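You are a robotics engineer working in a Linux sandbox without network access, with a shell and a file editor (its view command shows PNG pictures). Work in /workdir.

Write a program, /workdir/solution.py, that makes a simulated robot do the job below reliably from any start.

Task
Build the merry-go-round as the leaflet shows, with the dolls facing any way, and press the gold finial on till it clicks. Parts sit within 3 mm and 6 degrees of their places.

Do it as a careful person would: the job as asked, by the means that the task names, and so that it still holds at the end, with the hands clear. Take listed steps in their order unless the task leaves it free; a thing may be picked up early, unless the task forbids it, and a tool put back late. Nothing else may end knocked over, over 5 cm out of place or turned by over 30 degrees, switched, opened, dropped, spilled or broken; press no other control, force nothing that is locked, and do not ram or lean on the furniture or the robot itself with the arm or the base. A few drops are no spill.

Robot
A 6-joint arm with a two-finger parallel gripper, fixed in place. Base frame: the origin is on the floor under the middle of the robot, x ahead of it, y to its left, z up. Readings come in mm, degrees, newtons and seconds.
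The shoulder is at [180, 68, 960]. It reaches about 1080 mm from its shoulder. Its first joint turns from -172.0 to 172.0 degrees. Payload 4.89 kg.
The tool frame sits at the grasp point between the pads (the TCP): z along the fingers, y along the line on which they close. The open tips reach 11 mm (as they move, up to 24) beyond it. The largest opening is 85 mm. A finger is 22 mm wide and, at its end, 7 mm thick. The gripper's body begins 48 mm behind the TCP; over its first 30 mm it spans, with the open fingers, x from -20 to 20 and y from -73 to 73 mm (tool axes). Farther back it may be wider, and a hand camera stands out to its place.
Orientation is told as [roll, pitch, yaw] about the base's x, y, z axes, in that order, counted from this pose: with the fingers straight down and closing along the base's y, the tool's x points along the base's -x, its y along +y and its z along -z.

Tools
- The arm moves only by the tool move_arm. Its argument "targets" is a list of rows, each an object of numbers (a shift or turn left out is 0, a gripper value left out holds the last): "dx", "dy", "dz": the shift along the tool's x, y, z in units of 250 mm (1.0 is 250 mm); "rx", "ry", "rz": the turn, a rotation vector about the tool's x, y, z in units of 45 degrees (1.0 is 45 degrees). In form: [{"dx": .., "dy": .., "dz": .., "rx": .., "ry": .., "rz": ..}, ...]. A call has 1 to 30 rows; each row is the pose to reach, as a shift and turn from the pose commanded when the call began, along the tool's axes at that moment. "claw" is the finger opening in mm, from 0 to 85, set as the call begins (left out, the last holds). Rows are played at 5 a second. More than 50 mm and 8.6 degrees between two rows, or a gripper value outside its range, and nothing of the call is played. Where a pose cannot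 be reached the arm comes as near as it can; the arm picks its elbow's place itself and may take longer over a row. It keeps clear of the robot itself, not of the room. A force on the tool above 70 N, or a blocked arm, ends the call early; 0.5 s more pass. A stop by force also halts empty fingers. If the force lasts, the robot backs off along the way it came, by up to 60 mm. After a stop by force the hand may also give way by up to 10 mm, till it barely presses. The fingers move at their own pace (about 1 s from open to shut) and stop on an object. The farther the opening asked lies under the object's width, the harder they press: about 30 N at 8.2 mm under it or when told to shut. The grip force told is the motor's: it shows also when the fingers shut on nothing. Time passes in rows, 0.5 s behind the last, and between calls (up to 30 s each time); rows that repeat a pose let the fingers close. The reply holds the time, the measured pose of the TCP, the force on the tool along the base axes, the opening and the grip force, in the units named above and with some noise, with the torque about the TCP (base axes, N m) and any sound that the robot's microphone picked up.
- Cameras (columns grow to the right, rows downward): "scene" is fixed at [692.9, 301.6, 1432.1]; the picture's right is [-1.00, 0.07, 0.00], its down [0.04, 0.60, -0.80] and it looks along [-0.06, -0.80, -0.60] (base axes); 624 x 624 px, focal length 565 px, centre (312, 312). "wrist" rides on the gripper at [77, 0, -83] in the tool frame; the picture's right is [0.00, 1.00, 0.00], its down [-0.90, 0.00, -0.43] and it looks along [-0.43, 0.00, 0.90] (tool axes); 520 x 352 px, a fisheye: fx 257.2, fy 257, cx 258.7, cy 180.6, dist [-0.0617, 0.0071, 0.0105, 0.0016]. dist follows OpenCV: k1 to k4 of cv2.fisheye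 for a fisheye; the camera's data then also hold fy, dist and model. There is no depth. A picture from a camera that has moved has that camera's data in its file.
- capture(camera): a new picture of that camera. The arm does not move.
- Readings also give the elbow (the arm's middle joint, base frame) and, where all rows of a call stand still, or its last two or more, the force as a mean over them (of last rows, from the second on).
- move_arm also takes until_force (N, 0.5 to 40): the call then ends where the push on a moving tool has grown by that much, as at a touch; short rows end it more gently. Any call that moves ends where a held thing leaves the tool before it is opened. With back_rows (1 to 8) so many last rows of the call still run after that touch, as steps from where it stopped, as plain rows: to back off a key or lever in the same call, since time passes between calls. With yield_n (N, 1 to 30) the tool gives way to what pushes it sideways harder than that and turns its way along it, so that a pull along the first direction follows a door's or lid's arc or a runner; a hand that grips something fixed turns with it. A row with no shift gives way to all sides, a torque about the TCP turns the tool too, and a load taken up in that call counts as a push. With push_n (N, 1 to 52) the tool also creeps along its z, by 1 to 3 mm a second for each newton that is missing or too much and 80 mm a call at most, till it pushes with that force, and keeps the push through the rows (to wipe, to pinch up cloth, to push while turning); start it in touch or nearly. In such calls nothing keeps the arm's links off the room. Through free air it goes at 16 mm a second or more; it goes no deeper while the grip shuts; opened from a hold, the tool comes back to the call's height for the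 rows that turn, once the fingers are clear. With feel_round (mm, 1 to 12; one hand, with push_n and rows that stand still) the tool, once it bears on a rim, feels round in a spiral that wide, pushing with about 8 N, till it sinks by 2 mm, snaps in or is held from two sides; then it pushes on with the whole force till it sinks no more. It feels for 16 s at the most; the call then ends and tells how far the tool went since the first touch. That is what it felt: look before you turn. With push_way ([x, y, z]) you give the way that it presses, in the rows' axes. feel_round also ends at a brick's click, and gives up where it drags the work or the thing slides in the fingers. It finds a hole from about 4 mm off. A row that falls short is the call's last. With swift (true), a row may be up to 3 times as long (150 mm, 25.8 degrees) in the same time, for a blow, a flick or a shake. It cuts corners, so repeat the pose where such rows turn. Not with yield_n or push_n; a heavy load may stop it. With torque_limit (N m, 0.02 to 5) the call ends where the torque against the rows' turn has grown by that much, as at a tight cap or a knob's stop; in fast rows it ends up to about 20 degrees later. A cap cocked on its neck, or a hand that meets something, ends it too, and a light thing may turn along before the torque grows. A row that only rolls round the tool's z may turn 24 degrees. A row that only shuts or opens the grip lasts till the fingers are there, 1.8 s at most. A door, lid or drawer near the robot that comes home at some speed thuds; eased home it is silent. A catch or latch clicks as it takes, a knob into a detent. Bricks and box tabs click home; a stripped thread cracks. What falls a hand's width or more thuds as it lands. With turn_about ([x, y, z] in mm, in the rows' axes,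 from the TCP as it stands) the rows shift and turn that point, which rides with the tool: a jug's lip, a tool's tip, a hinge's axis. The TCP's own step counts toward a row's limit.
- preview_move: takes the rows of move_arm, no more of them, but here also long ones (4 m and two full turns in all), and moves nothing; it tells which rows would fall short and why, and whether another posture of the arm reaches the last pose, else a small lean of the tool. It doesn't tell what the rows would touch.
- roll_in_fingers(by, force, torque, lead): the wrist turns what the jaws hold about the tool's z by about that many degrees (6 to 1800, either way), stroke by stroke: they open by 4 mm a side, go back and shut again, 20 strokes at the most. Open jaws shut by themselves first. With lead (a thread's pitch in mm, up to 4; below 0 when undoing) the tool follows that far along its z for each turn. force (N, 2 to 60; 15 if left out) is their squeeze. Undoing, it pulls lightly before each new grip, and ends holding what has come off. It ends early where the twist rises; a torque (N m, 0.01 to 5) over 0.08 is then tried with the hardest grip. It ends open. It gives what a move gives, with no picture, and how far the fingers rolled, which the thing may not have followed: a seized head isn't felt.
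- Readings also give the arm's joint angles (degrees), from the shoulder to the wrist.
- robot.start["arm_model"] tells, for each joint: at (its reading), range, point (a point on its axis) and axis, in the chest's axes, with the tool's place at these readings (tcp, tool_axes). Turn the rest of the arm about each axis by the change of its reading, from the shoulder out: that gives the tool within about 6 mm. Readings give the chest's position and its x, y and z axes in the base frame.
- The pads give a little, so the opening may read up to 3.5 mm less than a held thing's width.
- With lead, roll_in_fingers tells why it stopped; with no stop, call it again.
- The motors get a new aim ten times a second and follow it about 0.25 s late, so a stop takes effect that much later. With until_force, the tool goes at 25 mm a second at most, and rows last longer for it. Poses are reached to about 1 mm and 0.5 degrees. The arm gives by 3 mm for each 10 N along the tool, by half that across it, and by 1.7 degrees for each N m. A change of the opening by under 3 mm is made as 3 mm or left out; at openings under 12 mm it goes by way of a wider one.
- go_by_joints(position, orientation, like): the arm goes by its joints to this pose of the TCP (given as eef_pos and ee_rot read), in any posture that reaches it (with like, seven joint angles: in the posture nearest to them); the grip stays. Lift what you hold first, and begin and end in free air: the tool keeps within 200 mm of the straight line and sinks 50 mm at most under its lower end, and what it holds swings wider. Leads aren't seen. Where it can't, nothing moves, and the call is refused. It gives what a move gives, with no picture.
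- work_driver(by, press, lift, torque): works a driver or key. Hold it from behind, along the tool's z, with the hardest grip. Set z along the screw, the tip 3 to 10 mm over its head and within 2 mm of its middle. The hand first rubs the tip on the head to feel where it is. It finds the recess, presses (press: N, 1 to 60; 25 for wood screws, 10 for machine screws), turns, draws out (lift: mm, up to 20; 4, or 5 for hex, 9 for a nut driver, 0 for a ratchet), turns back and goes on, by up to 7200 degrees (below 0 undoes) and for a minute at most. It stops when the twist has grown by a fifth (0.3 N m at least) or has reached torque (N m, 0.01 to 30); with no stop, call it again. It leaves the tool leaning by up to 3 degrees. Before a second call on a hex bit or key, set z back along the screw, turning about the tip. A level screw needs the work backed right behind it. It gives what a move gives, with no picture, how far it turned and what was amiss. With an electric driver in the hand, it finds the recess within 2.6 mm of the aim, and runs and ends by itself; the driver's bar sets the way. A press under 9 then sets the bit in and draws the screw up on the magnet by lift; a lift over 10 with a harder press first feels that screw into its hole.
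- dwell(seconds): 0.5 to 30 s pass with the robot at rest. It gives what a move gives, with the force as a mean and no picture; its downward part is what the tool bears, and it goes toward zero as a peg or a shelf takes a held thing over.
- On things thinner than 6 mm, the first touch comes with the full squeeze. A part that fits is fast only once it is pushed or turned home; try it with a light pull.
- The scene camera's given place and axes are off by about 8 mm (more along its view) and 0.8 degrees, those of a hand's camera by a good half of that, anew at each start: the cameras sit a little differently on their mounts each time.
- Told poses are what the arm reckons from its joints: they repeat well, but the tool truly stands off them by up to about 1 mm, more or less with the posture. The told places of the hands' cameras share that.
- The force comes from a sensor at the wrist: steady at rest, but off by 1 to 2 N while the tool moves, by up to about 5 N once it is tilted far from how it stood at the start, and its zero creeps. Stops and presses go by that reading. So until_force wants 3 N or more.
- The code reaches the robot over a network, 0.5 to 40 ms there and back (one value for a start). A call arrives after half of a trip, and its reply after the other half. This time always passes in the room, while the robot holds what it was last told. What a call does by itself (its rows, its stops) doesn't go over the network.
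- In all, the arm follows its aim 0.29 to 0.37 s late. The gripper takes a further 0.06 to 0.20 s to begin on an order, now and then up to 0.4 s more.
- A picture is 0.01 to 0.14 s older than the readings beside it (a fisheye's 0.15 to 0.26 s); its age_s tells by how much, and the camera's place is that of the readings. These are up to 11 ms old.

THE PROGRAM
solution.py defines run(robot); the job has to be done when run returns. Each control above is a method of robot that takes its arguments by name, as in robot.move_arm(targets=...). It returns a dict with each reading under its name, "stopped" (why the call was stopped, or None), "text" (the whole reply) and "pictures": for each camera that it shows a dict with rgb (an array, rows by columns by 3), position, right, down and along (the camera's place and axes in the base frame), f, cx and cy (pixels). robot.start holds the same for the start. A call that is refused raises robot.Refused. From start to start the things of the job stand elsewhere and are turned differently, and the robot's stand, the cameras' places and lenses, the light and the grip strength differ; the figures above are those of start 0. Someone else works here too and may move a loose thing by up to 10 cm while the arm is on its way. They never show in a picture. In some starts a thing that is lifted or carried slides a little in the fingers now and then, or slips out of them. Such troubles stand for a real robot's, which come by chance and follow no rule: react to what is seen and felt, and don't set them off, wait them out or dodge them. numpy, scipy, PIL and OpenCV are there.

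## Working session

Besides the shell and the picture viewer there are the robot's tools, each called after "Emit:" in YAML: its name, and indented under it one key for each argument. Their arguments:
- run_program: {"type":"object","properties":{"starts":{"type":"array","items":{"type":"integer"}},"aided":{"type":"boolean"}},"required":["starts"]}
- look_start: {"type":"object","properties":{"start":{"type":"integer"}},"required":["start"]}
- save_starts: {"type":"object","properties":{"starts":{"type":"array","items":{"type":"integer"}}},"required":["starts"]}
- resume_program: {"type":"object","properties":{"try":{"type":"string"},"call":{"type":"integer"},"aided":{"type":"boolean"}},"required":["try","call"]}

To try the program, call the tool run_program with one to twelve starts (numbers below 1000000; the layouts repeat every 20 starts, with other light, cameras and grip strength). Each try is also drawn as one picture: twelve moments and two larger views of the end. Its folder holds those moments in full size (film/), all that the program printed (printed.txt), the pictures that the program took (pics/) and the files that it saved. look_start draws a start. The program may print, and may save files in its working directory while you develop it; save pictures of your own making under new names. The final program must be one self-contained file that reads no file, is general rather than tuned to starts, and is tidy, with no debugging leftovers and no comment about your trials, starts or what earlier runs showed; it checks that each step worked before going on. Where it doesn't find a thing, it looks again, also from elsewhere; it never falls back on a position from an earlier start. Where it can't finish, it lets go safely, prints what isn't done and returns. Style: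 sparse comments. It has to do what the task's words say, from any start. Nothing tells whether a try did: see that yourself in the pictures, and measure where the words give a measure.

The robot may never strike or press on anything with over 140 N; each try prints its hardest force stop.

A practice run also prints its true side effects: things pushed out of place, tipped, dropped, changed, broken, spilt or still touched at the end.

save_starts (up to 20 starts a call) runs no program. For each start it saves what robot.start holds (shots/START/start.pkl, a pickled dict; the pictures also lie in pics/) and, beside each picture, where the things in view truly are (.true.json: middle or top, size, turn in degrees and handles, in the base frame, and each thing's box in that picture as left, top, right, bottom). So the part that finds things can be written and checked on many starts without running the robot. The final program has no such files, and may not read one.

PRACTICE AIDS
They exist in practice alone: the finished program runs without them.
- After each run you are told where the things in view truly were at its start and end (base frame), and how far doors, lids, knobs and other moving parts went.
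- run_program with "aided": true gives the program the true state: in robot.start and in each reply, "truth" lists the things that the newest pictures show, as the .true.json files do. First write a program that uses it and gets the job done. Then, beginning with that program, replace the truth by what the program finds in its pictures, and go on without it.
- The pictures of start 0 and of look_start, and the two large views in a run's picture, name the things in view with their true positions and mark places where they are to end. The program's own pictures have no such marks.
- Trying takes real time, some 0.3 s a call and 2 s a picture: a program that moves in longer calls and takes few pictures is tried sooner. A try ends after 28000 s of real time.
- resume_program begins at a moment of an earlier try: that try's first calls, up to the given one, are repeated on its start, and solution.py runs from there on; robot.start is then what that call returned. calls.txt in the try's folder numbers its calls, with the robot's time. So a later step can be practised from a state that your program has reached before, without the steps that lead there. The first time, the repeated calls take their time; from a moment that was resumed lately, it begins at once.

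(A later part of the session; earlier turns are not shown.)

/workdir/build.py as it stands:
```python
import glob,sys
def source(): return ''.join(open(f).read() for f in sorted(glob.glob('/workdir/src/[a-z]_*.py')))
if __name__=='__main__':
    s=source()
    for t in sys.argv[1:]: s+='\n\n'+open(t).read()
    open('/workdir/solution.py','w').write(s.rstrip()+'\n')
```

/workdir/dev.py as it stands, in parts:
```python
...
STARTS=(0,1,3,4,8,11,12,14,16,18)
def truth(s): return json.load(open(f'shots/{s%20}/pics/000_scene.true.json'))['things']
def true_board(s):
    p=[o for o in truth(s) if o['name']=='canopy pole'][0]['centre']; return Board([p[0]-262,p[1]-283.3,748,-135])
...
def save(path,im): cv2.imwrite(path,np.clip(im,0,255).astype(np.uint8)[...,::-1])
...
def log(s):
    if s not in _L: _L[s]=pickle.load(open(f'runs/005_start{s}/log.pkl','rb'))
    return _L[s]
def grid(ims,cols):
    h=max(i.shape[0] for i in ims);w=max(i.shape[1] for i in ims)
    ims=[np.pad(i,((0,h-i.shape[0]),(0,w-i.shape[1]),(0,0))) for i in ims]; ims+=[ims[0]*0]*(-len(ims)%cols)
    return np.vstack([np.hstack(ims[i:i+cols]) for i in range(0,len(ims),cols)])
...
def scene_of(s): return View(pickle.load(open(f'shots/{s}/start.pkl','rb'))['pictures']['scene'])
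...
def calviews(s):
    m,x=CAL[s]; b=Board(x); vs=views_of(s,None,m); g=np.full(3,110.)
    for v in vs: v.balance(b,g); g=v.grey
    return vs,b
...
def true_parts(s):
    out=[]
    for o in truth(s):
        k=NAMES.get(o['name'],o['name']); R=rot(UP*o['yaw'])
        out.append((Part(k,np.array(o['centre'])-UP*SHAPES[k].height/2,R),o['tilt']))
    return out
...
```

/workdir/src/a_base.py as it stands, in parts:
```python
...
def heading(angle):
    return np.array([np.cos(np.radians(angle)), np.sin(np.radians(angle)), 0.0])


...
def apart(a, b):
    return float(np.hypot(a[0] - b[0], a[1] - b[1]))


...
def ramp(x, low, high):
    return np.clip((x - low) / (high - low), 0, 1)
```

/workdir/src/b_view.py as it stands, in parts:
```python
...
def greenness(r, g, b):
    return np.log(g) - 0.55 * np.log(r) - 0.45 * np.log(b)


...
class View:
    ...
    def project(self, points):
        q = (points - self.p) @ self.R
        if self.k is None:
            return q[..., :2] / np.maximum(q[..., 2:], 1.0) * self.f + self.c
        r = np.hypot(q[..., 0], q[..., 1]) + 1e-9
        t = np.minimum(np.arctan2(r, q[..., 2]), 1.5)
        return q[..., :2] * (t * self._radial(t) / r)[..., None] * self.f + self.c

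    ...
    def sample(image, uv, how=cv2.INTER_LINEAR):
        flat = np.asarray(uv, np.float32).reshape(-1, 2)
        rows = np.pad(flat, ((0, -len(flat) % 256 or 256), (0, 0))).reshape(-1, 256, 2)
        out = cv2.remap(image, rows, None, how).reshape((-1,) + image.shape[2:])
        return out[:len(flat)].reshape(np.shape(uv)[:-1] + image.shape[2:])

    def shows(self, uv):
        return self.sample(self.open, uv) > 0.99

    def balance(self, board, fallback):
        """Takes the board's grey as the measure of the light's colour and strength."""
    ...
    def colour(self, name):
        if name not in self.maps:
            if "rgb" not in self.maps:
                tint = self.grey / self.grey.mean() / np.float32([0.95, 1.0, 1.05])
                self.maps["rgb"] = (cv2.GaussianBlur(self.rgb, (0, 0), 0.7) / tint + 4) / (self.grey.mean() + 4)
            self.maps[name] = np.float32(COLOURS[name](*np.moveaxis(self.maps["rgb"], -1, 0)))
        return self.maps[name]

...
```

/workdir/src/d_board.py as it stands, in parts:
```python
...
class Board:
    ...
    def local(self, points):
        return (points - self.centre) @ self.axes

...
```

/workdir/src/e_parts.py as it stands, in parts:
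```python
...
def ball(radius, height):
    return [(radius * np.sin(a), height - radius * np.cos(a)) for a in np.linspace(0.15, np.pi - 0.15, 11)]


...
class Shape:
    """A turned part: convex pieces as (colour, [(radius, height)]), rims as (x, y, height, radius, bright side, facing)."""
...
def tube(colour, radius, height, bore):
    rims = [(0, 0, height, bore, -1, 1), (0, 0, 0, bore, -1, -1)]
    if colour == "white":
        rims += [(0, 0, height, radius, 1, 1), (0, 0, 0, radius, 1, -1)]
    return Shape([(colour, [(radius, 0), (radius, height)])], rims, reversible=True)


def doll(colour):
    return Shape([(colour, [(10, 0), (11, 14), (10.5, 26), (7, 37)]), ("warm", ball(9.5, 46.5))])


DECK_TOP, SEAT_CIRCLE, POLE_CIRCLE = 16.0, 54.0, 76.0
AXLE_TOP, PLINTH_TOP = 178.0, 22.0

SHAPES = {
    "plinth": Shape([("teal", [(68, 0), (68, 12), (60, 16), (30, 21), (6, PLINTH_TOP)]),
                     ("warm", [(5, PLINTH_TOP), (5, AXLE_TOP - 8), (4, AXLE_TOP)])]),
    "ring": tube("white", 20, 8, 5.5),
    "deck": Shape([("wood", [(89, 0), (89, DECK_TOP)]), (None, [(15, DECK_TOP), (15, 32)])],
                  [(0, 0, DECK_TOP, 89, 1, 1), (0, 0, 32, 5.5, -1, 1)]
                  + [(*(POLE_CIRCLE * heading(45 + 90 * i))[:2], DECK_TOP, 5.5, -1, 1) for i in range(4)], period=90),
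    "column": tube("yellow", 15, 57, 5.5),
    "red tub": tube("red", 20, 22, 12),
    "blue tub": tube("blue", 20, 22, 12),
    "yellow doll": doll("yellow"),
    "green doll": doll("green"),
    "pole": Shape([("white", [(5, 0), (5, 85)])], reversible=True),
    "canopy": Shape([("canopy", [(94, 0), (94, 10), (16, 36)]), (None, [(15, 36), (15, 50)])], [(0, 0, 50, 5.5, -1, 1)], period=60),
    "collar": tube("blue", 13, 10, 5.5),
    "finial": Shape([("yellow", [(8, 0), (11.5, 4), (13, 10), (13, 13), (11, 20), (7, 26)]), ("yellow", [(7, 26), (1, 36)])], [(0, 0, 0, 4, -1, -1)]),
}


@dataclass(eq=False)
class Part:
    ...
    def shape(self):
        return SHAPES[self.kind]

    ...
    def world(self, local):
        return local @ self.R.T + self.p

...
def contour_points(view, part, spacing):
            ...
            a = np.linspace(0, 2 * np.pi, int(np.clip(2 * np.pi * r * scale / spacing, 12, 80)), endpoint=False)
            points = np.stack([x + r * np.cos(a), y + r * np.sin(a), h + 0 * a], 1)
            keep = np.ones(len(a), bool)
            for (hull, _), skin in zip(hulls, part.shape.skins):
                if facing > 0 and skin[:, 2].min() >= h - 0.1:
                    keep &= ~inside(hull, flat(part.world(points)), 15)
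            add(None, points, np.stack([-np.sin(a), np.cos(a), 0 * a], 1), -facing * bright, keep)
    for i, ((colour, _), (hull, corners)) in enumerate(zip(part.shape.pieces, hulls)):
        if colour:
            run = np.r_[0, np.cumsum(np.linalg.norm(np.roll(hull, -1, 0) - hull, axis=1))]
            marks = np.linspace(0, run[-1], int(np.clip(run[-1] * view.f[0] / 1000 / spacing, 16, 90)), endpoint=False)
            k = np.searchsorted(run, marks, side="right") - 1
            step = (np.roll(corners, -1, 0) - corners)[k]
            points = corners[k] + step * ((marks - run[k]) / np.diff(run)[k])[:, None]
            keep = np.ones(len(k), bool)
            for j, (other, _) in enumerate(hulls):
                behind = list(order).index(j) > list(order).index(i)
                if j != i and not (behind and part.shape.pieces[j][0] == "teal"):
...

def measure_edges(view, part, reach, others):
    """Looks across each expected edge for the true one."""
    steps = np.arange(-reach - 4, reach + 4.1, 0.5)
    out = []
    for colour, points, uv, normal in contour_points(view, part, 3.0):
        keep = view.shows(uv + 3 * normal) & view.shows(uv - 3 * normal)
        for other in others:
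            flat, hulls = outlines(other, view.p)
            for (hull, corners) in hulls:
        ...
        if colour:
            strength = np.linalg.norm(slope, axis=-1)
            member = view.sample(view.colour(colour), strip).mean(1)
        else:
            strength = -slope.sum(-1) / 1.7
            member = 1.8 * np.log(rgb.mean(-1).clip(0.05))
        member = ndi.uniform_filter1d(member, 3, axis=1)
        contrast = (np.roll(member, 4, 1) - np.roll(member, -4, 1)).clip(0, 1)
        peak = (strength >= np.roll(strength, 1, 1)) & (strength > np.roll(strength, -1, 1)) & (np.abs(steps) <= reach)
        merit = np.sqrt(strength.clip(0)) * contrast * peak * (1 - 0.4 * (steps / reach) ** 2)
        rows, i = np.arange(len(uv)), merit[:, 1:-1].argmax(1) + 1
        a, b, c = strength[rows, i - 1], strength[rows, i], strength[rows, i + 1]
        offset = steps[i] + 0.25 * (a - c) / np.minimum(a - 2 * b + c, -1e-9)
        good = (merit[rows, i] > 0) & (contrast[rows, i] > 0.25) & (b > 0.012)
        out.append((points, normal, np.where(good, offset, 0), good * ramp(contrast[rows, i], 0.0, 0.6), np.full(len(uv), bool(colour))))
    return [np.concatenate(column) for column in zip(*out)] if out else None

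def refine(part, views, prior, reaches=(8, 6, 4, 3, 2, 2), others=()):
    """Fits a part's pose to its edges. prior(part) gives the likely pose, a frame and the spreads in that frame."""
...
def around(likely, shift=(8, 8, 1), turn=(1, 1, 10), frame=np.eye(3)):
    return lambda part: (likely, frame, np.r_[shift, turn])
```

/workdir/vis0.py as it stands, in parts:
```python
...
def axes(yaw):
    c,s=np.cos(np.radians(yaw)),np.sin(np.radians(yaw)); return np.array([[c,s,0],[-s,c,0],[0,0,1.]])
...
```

View /workdir/v/all1.png

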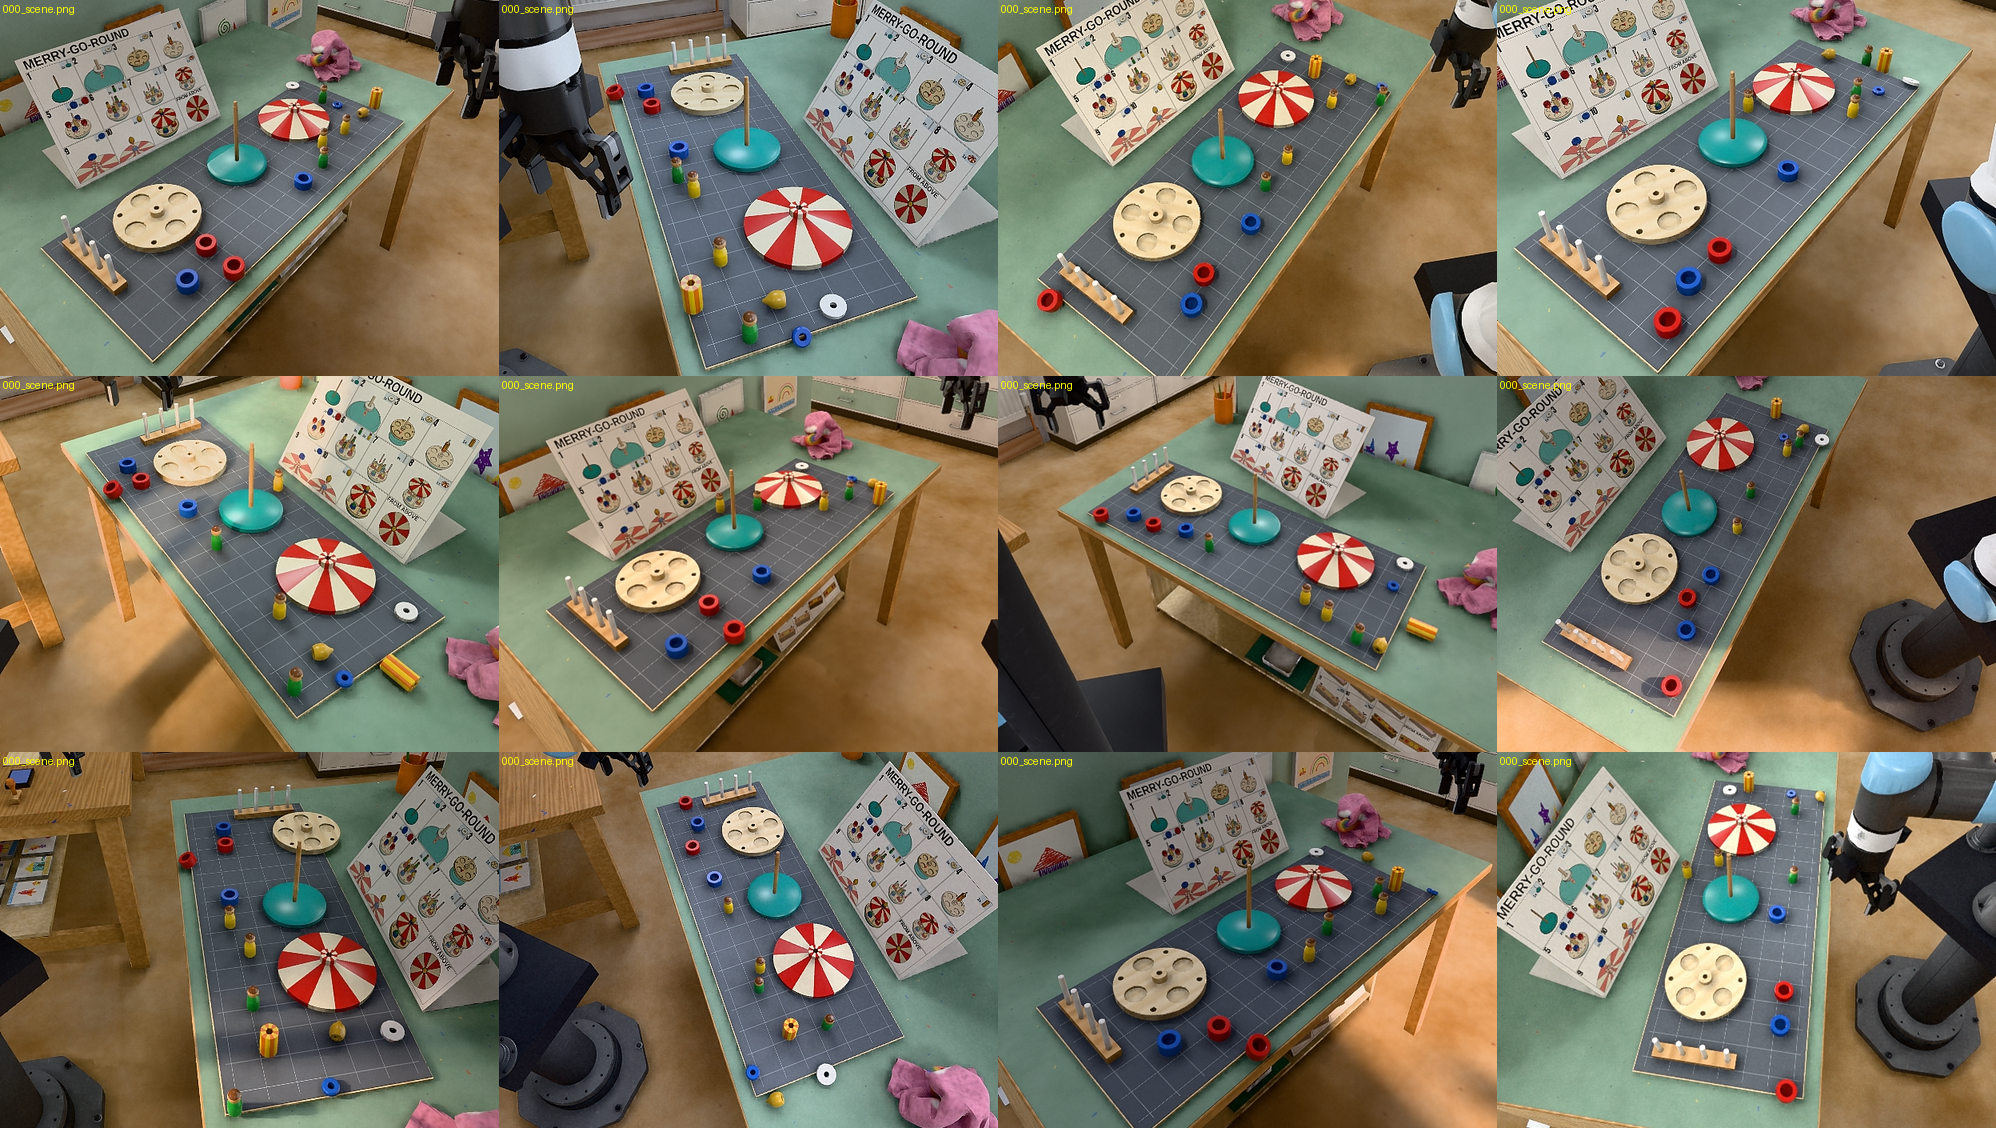

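View /workdir/v/leaf.png

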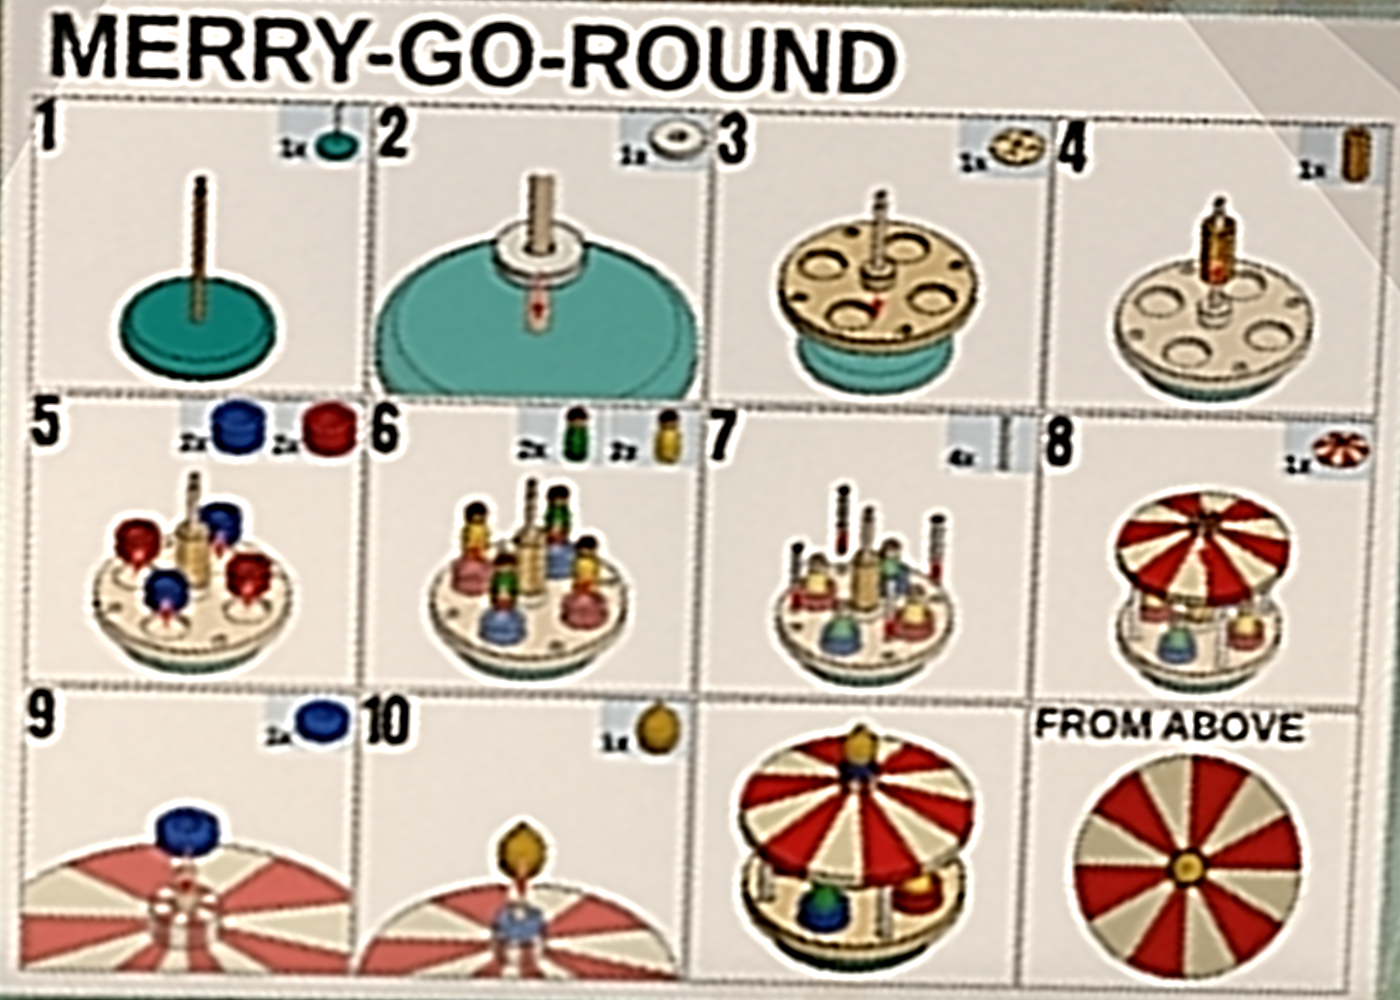

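```bash
cd /workdir && cat > /tmp/a.py <<'E'
exec(open('dev.py').read())
for s in range(20):
    b=true_board(s); T=truth(s)
    st=pickle.load(open(f'shots/{s}/start.pkl','rb'))
    j1=np.array(st['chest position'])+st['arm_model']['point'][0]
    print(s,b.centre[:2],j1,[ (o['name'][-6:],o['yaw'],b.local(np.array(o['centre']))[:2].round().tolist()) for o in T if o['name'] in('round deck','striped canopy')], 'far',max(round(apart(o['centre'],j1)) for o in T),'near',min(round(apart(o['centre'],j1)) for o in T), 'maxv',max(round(b.local(np.array(o['centre']))[1]) for o in T),'maxu',max(abs(round(b.local(np.array(o['centre']))[0])) for o in T))
E
python3 /tmp/a.py; cat runs/005_start0/calls.txt | head -8; python3 -c "
import pickle
l=pickle.load(open('/workdir/runs/005_start0/log.pkl','rb'));print(l[0]['r']['text'])"
```

```text
0 [ 640.  -478.3] [ 60.    0.2 960. ] [('d deck', -135.0, [-230.0, 54.0]), ('canopy', -135.0, [234.0, 54.0])] far 981 near 637 maxv 162 maxu 449
1 [ 498.  -478.3] [ 60.   -0.1 960.1] [('d deck', -59.0, [-243.0, 30.0]), ('canopy', -135.0, [234.0, 54.0])] far 847 near 539 maxv 120 maxu 406
2 [ 463.  -513.3] [ 59.9   0.  960. ] [('d deck', -24.0, [-202.0, 63.0]), ('canopy', -135.0, [235.0, 55.0])] far 892 near 547 maxv 119 maxu 446
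3 [ 463.  -371.3] [ 60.1   0.  959.9] [('d deck', -157.0, [-212.0, 48.0]), ('canopy', -135.0, [235.0, 55.0])] far 782 near 455 maxv 120 maxu 447
4 [ 533.  -513.3] [ 60.1   0.1 959.9] [('d deck', 47.0, [-236.0, 26.0]), ('canopy', -135.0, [234.0, 56.0])] far 911 near 560 maxv 146 maxu 464
5 [ 569.  -548.3] [ 60.    0.1 959.9] [('d deck', -135.0, [-231.0, 55.0]), ('canopy', 133.0, [249.0, 67.0])] far 957 near 614 maxv 143 maxu 386
6 [ 533.  -442.3] [ 59.9   0.  959.8] [('d deck', -135.0, [-231.0, 55.0]), ('canopy', -135.0, [235.0, 55.0])] far 869 near 561 maxv 141 maxu 474
7 [ 640.  -407.3] [ 60.    0.1 959.9] [('d deck', -41.0, [-187.0, 70.0]), ('canopy', -50.0, [235.0, 83.0])] far 962 near 588 maxv 119 maxu 411
8 [ 569.  -478.3] [ 60.1   0.1 959.9] [('d deck', 46.0, [-267.0, 144.0]), ('canopy', 37.0, [189.0, 62.0])] far 913 near 566 maxv 144 maxu 424
9 [ 498.  -477.3] [ 60.1   0.  960.1] [('d deck', -42.0, [-229.0, 71.0]), ('canopy', 140.0, [200.0, 63.0])] far 847 near 566 maxv 121 maxu 439
10 [ 640.  -477.3] [ 60.   -0.1 960. ] [('d deck', -135.0, [-229.0, 55.0]), ('canopy', -135.0, [235.0, 55.0])] far 981 near 627 maxv 156 maxu 386
11 [ 498.  -407.3] [ 59.9   0.1 959.9] [('d deck', -173.0, [-225.0, 62.0]), ('canopy', -135.0, [235.0, 55.0])] far 826 near 499 maxv 169 maxu 424
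12 [ 463.  -442.3] [ 60.1  -0.2 959.9] [('d deck', 122.0, [-260.0, 33.0]), ('canopy', -49.0, [199.0, 48.0])] far 801 near 502 maxv 120 maxu 467
13 [ 498.  -478.3] [ 60.    0.1 960.1] [('d deck', 48.0, [-207.0, 61.0]), ('canopy', -135.0, [234.0, 54.0])] far 916 near 551 maxv 169 maxu 439
14 [ 640.  -477.3] [ 60.   0. 960.] [('d deck', 44.0, [-229.0, 27.0]), ('canopy', 59.0, [207.0, 26.0])] far 1057 near 636 maxv 179 maxu 473
15 [ 498.  -407.3] [ 60.    0.1 960. ] [('d deck', 49.0, [-194.0, 59.0]), ('canopy', -135.0, [235.0, 55.0])] far 826 near 520 maxv 148 maxu 417
16 [ 463.  -371.3] [ 59.9   0.  960.1] [('d deck', 58.0, [-253.0, 35.0]), ('canopy', -139.0, [185.0, 69.0])] far 782 near 457 maxv 120 maxu 464
17 [ 604.  -513.3] [ 60.   -0.1 960.1] [('d deck', -79.0, [-209.0, 57.0]), ('canopy', -141.0, [220.0, 61.0])] far 959 near 637 maxv 120 maxu 440
18 [ 463.  -513.3] [ 60.1  -0.1 960. ] [('d deck', -135.0, [-231.0, 55.0]), ('canopy', -135.0, [235.0, 55.0])] far 891 near 540 maxv 119 maxu 436
19 [ 498.  -407.3] [ 60.    0.1 960.1] [('d deck', -135.0, [-231.0, 55.0]), ('canopy', -135.0, [235.0, 55.0])] far 826 near 480 maxv 147 maxu 396
1 1.1 s move_arm
2 4.3 s move_arm
3 4.3 s capture
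4 7.4 s move_arm
5 7.4 s capture
6 10.7 s move_arm
7 10.7 s capture
8 14.0 s move_arm
time: 4.3
eef_pos: [848.3, -232.9, 964.6]
ee_rot: [0.1, 10.0, -45.0]
contact_force: [-1.3, -0.2, 0.4]
torque: [0.04, -0.18, -0.02]
finger_gap: 85.1
gripper_force: 0.0
joint angles: [-26.8, 57.7, 0.0, 27.6, 75.8, 86.8, 17.9]
elbow: [383.9, -156.2, 1187.1]
joints allow a turn about the tool's z of: [150.0, -190.0]
chest position: [-0.0, 0.2, 960.0]
chest axes: [[1.0, 0.0, 0.0], [0.0, 1.0, 0.0], [0.0, 0.0, 1.0]]
```

```bash
cd /workdir && python3 - <<'E'
import re
s=open('src/e_parts.py').read()
a=s.index('def doll(colour)'); b=s.index('@dataclass(eq=False)')
s=s[:a]+'''def doll(colour):
    return Shape([(colour, [(11, 0), (11, 25), (7, 37)]), ("warm", ball(9.8, 46.2))])


DECK_TOP, SEAT_CIRCLE, POLE_CIRCLE = 16.0, 54.0, 76.0
AXLE_TOP, PLINTH_TOP = 178.0, 14.0

SHAPES = {
    "plinth": Shape([("teal", [(70, 0), (70, 11.5), (60, PLINTH_TOP)]),
                     ("warm", [(5, PLINTH_TOP), (5, AXLE_TOP - 8), (3.8, AXLE_TOP)])]),
    "ring": tube("white", 20, 8, 5.5),
    "deck": Shape([("wood", [(89, 0), (89, DECK_TOP)]), (None, [(15, DECK_TOP), (15, 32)])],
                  [(0, 0, DECK_TOP, 89, 1, 1), (0, 0, 32, 5.5, -1, 1)]
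                  + [(*(POLE_CIRCLE * heading(45 + 90 * i))[:2], DECK_TOP, 5.5, -1, 1) for i in range(4)], period=90),
    "column": tube("yellow", 15, 57, 5.5),
    "red tub": tube("red", 20, 22, 12),
    "blue tub": tube("blue", 20, 22, 12),
    "yellow doll": doll("yellow"),
    "green doll": doll("green"),
    "pole": Shape([("white", [(5, 0), (5, 85)])], reversible=True),
    "canopy": Shape([("canopy", [(94, 0), (94, 11.5), (17, 36.5)]), (None, [(15, 36), (15, 50)])], [(0, 0, 50, 5.5, -1, 1)], period=60),
    "collar": tube("blue", 13.5, 9, 5.5),
    "finial": Shape([("yellow", [(10, 0), (12.2, 4), (13.3, 10), (13.3, 13), (12, 20), (7.4, 26)]), ("yellow", [(7.4, 26), (1, 35.5)])], [(0, 0, 0, 4.5, -1, -1)]),
}


'''+s[b:]
open('src/e_parts.py','w').write(s)
E
cat > /tmp/a.py <<'E'
exec(open('dev.py').read())
ims=[]
for s in (0,1,8,12,14):
    vs,b=calviews(s)
    P=[p for p,t in true_parts(s) if p.kind=='pole']
    for i in (0,1,11,12):
        v=vs[i]
        uv=v.project(np.vstack([p.world(np.vstack(p.shape.skins)) for p in P])); c=(uv.min(0)+uv.max(0))/2
        h=max(60,(uv.max(0)-uv.min(0)).max()/2+10)
        im=cv2.getRectSubPix(v.rgb,(int(2*h),int(1.4*h)),tuple(map(float,c))); ims.append(cv2.resize(im,(400,280),interpolation=cv2.INTER_CUBIC))
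save('v/a.png',grid(ims,4))
E
python3 /tmp/a.py
```

```text
(no output)
```

View /workdir/v/a.png

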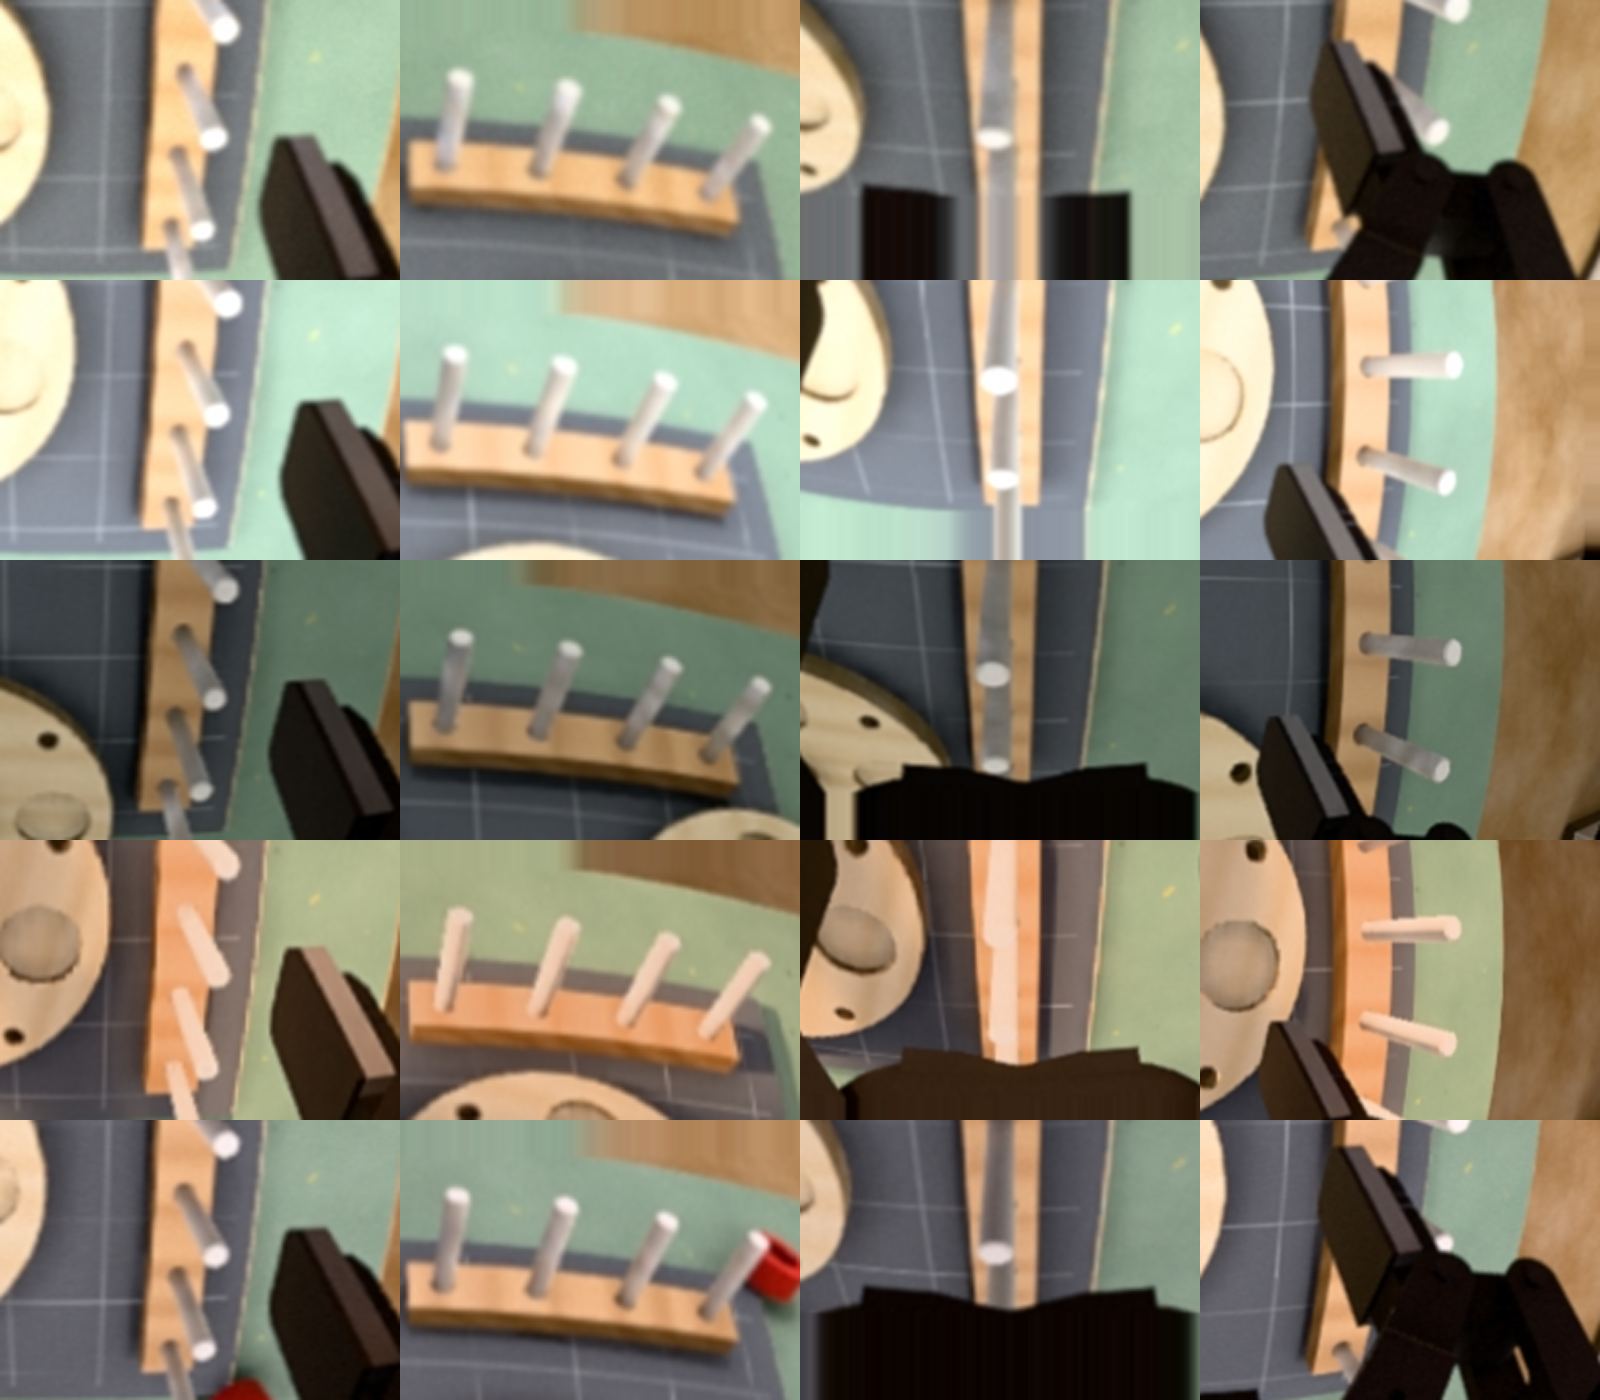

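```bash
cd /workdir && python3 - <<'E'
s=open('src/e_parts.py').read()
old=s[s.index("        if colour:\n            strength"):s.index("        peak = (strength")]
new='''        strength = np.linalg.norm(slope, axis=-1) if colour else -slope.sum(-1) / 1.7
        contrast = edge_contrast(view, colour, strip)
'''
s=s.replace(old,new)
s=s.replace('''def measure_edges(''','''def edge_contrast(view, colour, strip):
    """How much more like the part it looks just inside each point of the strips than just outside."""
    def inner_outer(name):
        profile = ndi.uniform_filter1d(view.sample(view.colour(name), strip).mean(1), 3, axis=1)
        return np.roll(profile, 4, 1), np.roll(profile, -4, 1)

    def step(name):
        return np.subtract(*inner_outer(name)).clip(0, 1)

    if colour == "white":
        return np.maximum(step("light"), step("plain")) * inner_outer("chalk")[0]
    return step(colour or "light")


def measure_edges(''')
open('src/e_parts.py','w').write(s)
s=open('src/b_view.py').read()
s=s.replace('''    "pink":''','''    "light": lambda r, g, b: 1.8 * np.log((r + g + b) / 3),
    "plain": lambda r, g, b: -4 * np.hypot(np.log(r / b) - 0.03, 2.5 * greenness(r, g, b)),
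    "chalk": lambda r, g, b: ramp(r, 0.6, 0.9) * ramp(-np.abs(greenness(r, g, b)), -0.13, -0.08) * ramp(b / r, 0.6, 0.74),
    "pink":''')
open('src/b_view.py','w').write(s)
E
cat > /tmp/a.py <<'E'
exec(open('dev.py').read())
ims=[]
for s in STARTS:
    vs,b=calviews(s)
    P=[p for p,t in true_parts(s) if p.kind in('pole','ring') and t<3]
    out=[]
    for p in P:
        q=replace(p,p=p.p+[2,-2,0.5])
        t=time.time(); f=refine(q,vs[:6],around(q,(8,8,1),(1,1,10)),others=P)
        out.append((f.p-p.p).round(1).tolist()+[round(f.score,2)])
    print(s,out,round(time.time()-t,2))
E
python3 /tmp/a.py
cat > /tmp/b.py <<'E'
exec(open('dev.py').read())
ims=[]
for s in (0,1,8,12):
    vs,b=calviews(s)
    ims+=[v.rgb for v in vs[:6]]
save('v/a.png',cv2.resize(grid(ims,6),None,fx=.64,fy=.64,interpolation=cv2.INTER_AREA))
E
python3 /tmp/b.py
```

```text
0 [[-2.0, 1.2, 0.9, np.float64(0.78)], [-0.1, -1.0, -1.9, np.float64(0.57)], [2.6, -1.3, -1.8, np.float64(0.6)], [2.6, -1.6, -2.1, np.float64(0.58)], [1.4, -1.7, -1.5, np.float64(0.62)]] 0.07
1 [[-0.8, 1.3, -0.0, np.float64(0.77)], [-1.7, 0.4, -0.5, np.float64(0.59)], [-1.6, 0.1, -0.4, np.float64(0.56)], [-2.5, -0.2, -0.9, np.float64(0.54)], [-2.2, 0.1, -0.3, np.float64(0.5)]] 0.07
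3 [[-1.7, -0.8, 0.0, np.float64(0.63)], [1.0, 0.6, -0.5, np.float64(0.61)], [-0.2, -0.6, -0.3, np.float64(0.59)], [-0.4, 0.2, -0.1, np.float64(0.6)]] 0.08
4 [[0.7, -0.9, -1.0, np.float64(0.78)], [1.1, 0.9, 0.5, np.float64(0.51)], [0.4, 0.5, 0.0, np.float64(0.57)], [0.6, -0.6, 0.3, np.float64(0.56)], [-0.0, -0.3, -0.5, np.float64(0.53)]] 0.08
8 [[-2.3, -0.9, -0.1, np.float64(0.81)], [-0.5, -1.1, -1.6, np.float64(0.64)], [-0.6, -2.2, -1.5, np.float64(0.63)], [0.5, -2.5, -1.3, np.float64(0.66)], [-0.6, -2.1, -1.0, np.float64(0.63)]] 0.07
11 [[-0.2, 0.0, -0.5, np.float64(0.8)], [0.1, 0.8, -1.4, np.float64(0.62)], [1.6, 1.0, -2.1, np.float64(0.61)], [0.2, 0.8, -1.5, np.float64(0.63)], [0.7, -0.4, -1.5, np.float64(0.57)]] 0.08
12 [[0.7, -0.1, -0.7, np.float64(0.84)], [1.7, 0.5, -0.3, np.float64(0.66)], [-2.4, 0.8, 1.6, np.float64(0.71)], [-0.5, 1.0, 1.5, np.float64(0.71)], [-0.3, 1.0, 0.4, np.float64(0.68)]] 0.09
14 [[-1.0, -0.2, -0.0, np.float64(0.79)], [-1.9, -1.3, -0.6, np.float64(0.59)], [2.2, 0.9, -0.8, np.float64(0.57)], [1.2, 0.3, -0.6, np.float64(0.58)], [-0.2, -0.3, -0.2, np.float64(0.49)]] 0.09
16 [[0.9, 1.3, 0.2, np.float64(0.78)], [-1.0, -0.0, -0.3, np.float64(0.65)], [-1.2, 0.5, -0.2, np.float64(0.69)], [-0.7, 0.3, -0.2, np.float64(0.69)], [0.1, 0.8, 0.0, np.float64(0.65)]] 0.09
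18 [[-0.1, -0.4, -0.1, np.float64(0.8)], [0.1, 0.3, -0.9, np.float64(0.62)], [-0.8, -0.5, -1.2, np.float64(0.56)], [0.3, -0.7, -1.0, np.float64(0.62)], [0.3, -1.3, -0.1, np.float64(0.59)]] 0.08
```

View /workdir/v/a.png

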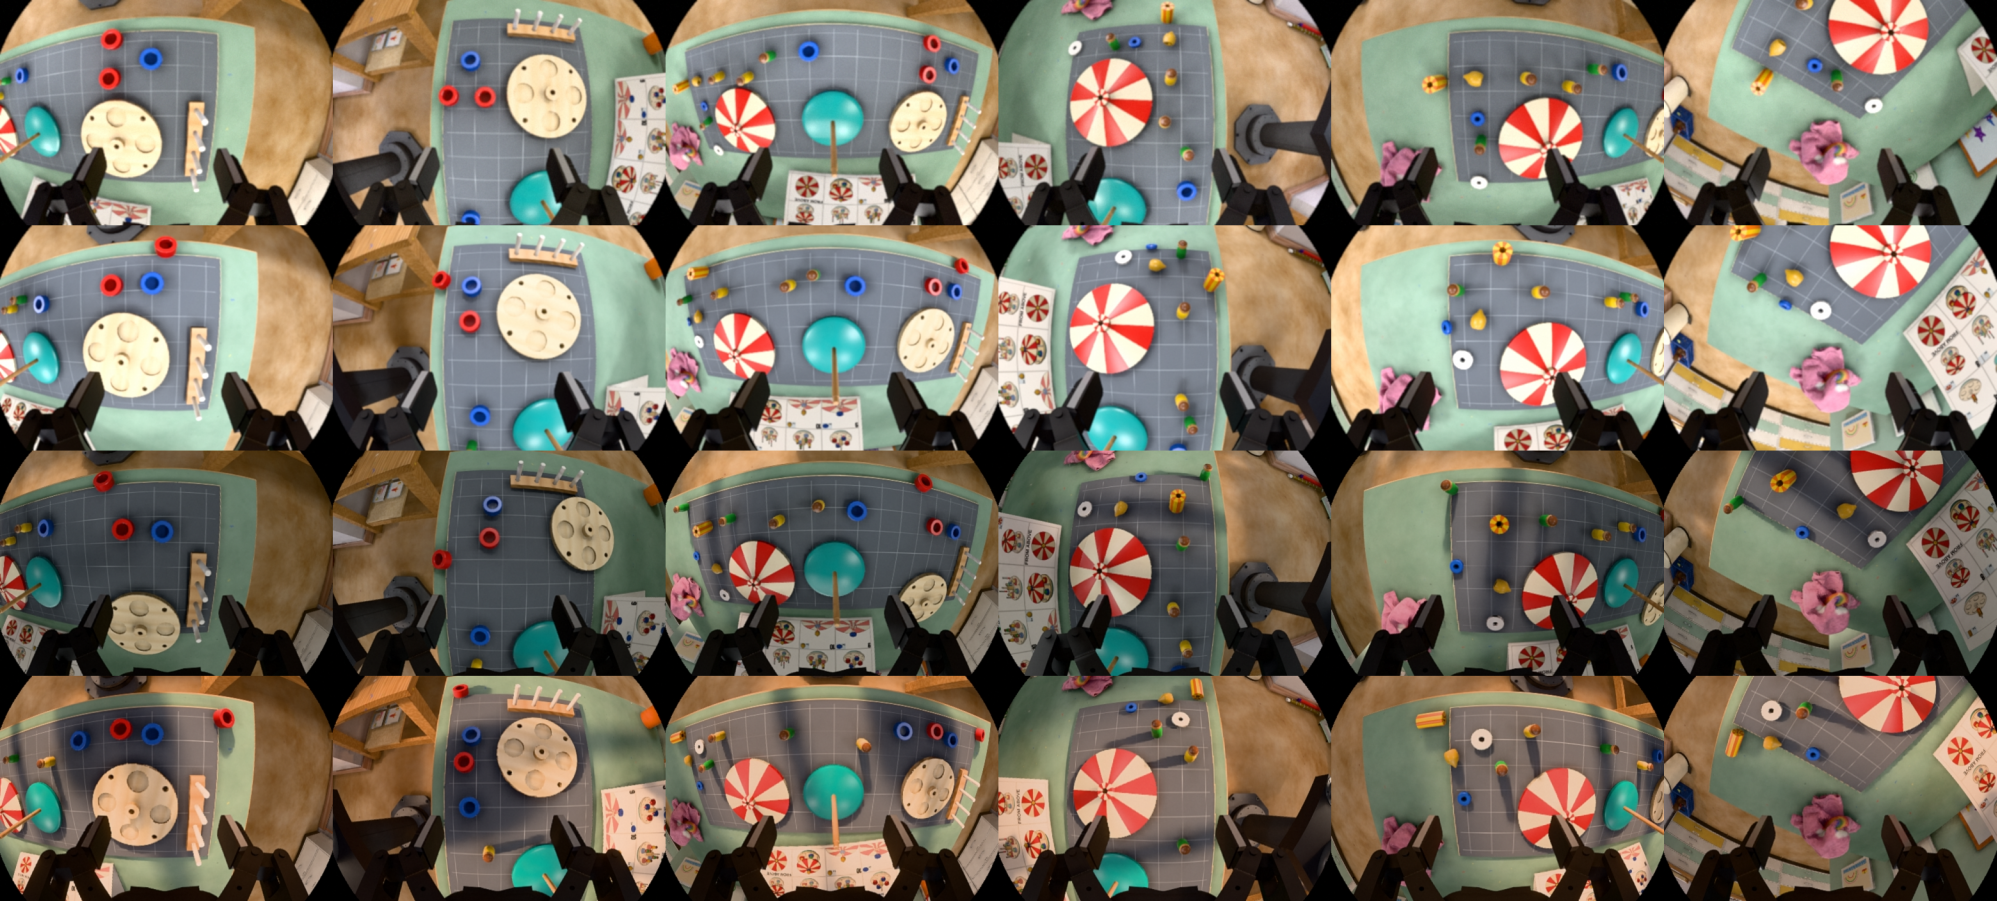

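```bash
cd /workdir && cat > /tmp/a.py <<'E'
exec(open('dev.py').read())
COLOURS['paper']=pale
def sheet(b,x,ab):
    R=b.axes@rot(UP*x[2]); t=np.radians(x[3])
    up=R@np.array([0,np.sin(t),np.cos(t)])
    return b.world([x[0],x[1],-8])+ab[...,:1]*R[:,0]+ab[...,1:]*up
def score(vs,b,x,m):
    W,H=x[4]/2,x[5]
    al=np.linspace(-.95,.95,24); ac=np.linspace(.04,.96,18)
    e=np.array([(a*W,h,0,s) for h,s in((0,-1),(H,1)) for a in al]+[(s*W,a*H,s,0) for s in(-1,1) for a in ac])
    off=np.array([.3,.65,1,-.3,-.65,-1])[:,None,None]*m
    P=sheet(b,x,e[:,:2]+off*e[:,2:]); t=0
    for v in vs:
        uv=v.project(P); c=v.sample(v.colour('paper'),uv)
        t+=((c[3:]-c[:3])*v.shows(uv).all(0)).mean()
    return t
ims=[]
for s in STARTS:
    vs,b=calviews(s); sc=scene_of(s); sc.balance(b,np.full(3,110.)); V=vs+[sc]
    G=[(score(V,b,x,30),x) for x in [(u,v,y,35,430,305) for u in range(-150,151,30) for v in range(190,320,30) for y in range(-30,31,10)]]
    x=np.array(max(G)[1],float)
    for m in (24,12,6):
        x=minimize(lambda y:-score(V,b,y,m),x,method='Nelder-Mead',options=dict(initial_simplex=x+np.vstack([np.zeros(6),np.diag([m,m,m/4,m/4,m,m])/2]),xatol=.3,fatol=1e-3)).x
    print(s,x,round(score(V,b,x,6),2))
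    im=sc.rgb.astype(np.uint8).copy()
    cv2.polylines(im,[sc.project(sheet(b,x,np.array([[-x[4]/2,0],[x[4]/2,0],[x[4]/2,x[5]],[-x[4]/2,x[5]]]))).round().astype(np.int32)],True,(255,0,255)); ims.append(im[40:440])
save('v/a.png',cv2.resize(grid(ims,5),None,fx=.6,fy=.6,interpolation=cv2.INTER_AREA))
E
time python3 /tmp/a.py
```

```text
0 [-79.04 250.44  -5.03  29.95 426.05 308.87] 2.05
1 [122.39 222.53   2.81  29.09 445.94 305.21] 1.4
3 [-69.81 225.62  -5.41  38.28 434.55 310.4 ] 1.14
4 [ 84.78 214.1   -0.51  25.47 426.7  308.37] 1.37
8 [ 95.3  208.29   0.78  29.15 424.4  303.82] 1.38
11 [-87.97 229.59  -9.36  33.19 424.65 296.61] 0.84
12 [ 23.49 221.79   5.66  29.06 420.28 318.  ] 1.19
14 [-32.45 200.04   2.    34.52 422.71 306.12] 0.8
16 [ -0.71 243.99 -11.7   29.93 428.79 306.31] 1.08
18 [ 47.07 230.32   7.82  42.89 428.13 293.44] 1.29
real	0m26.979s
user	0m26.873s
sys	0m0.282s
```

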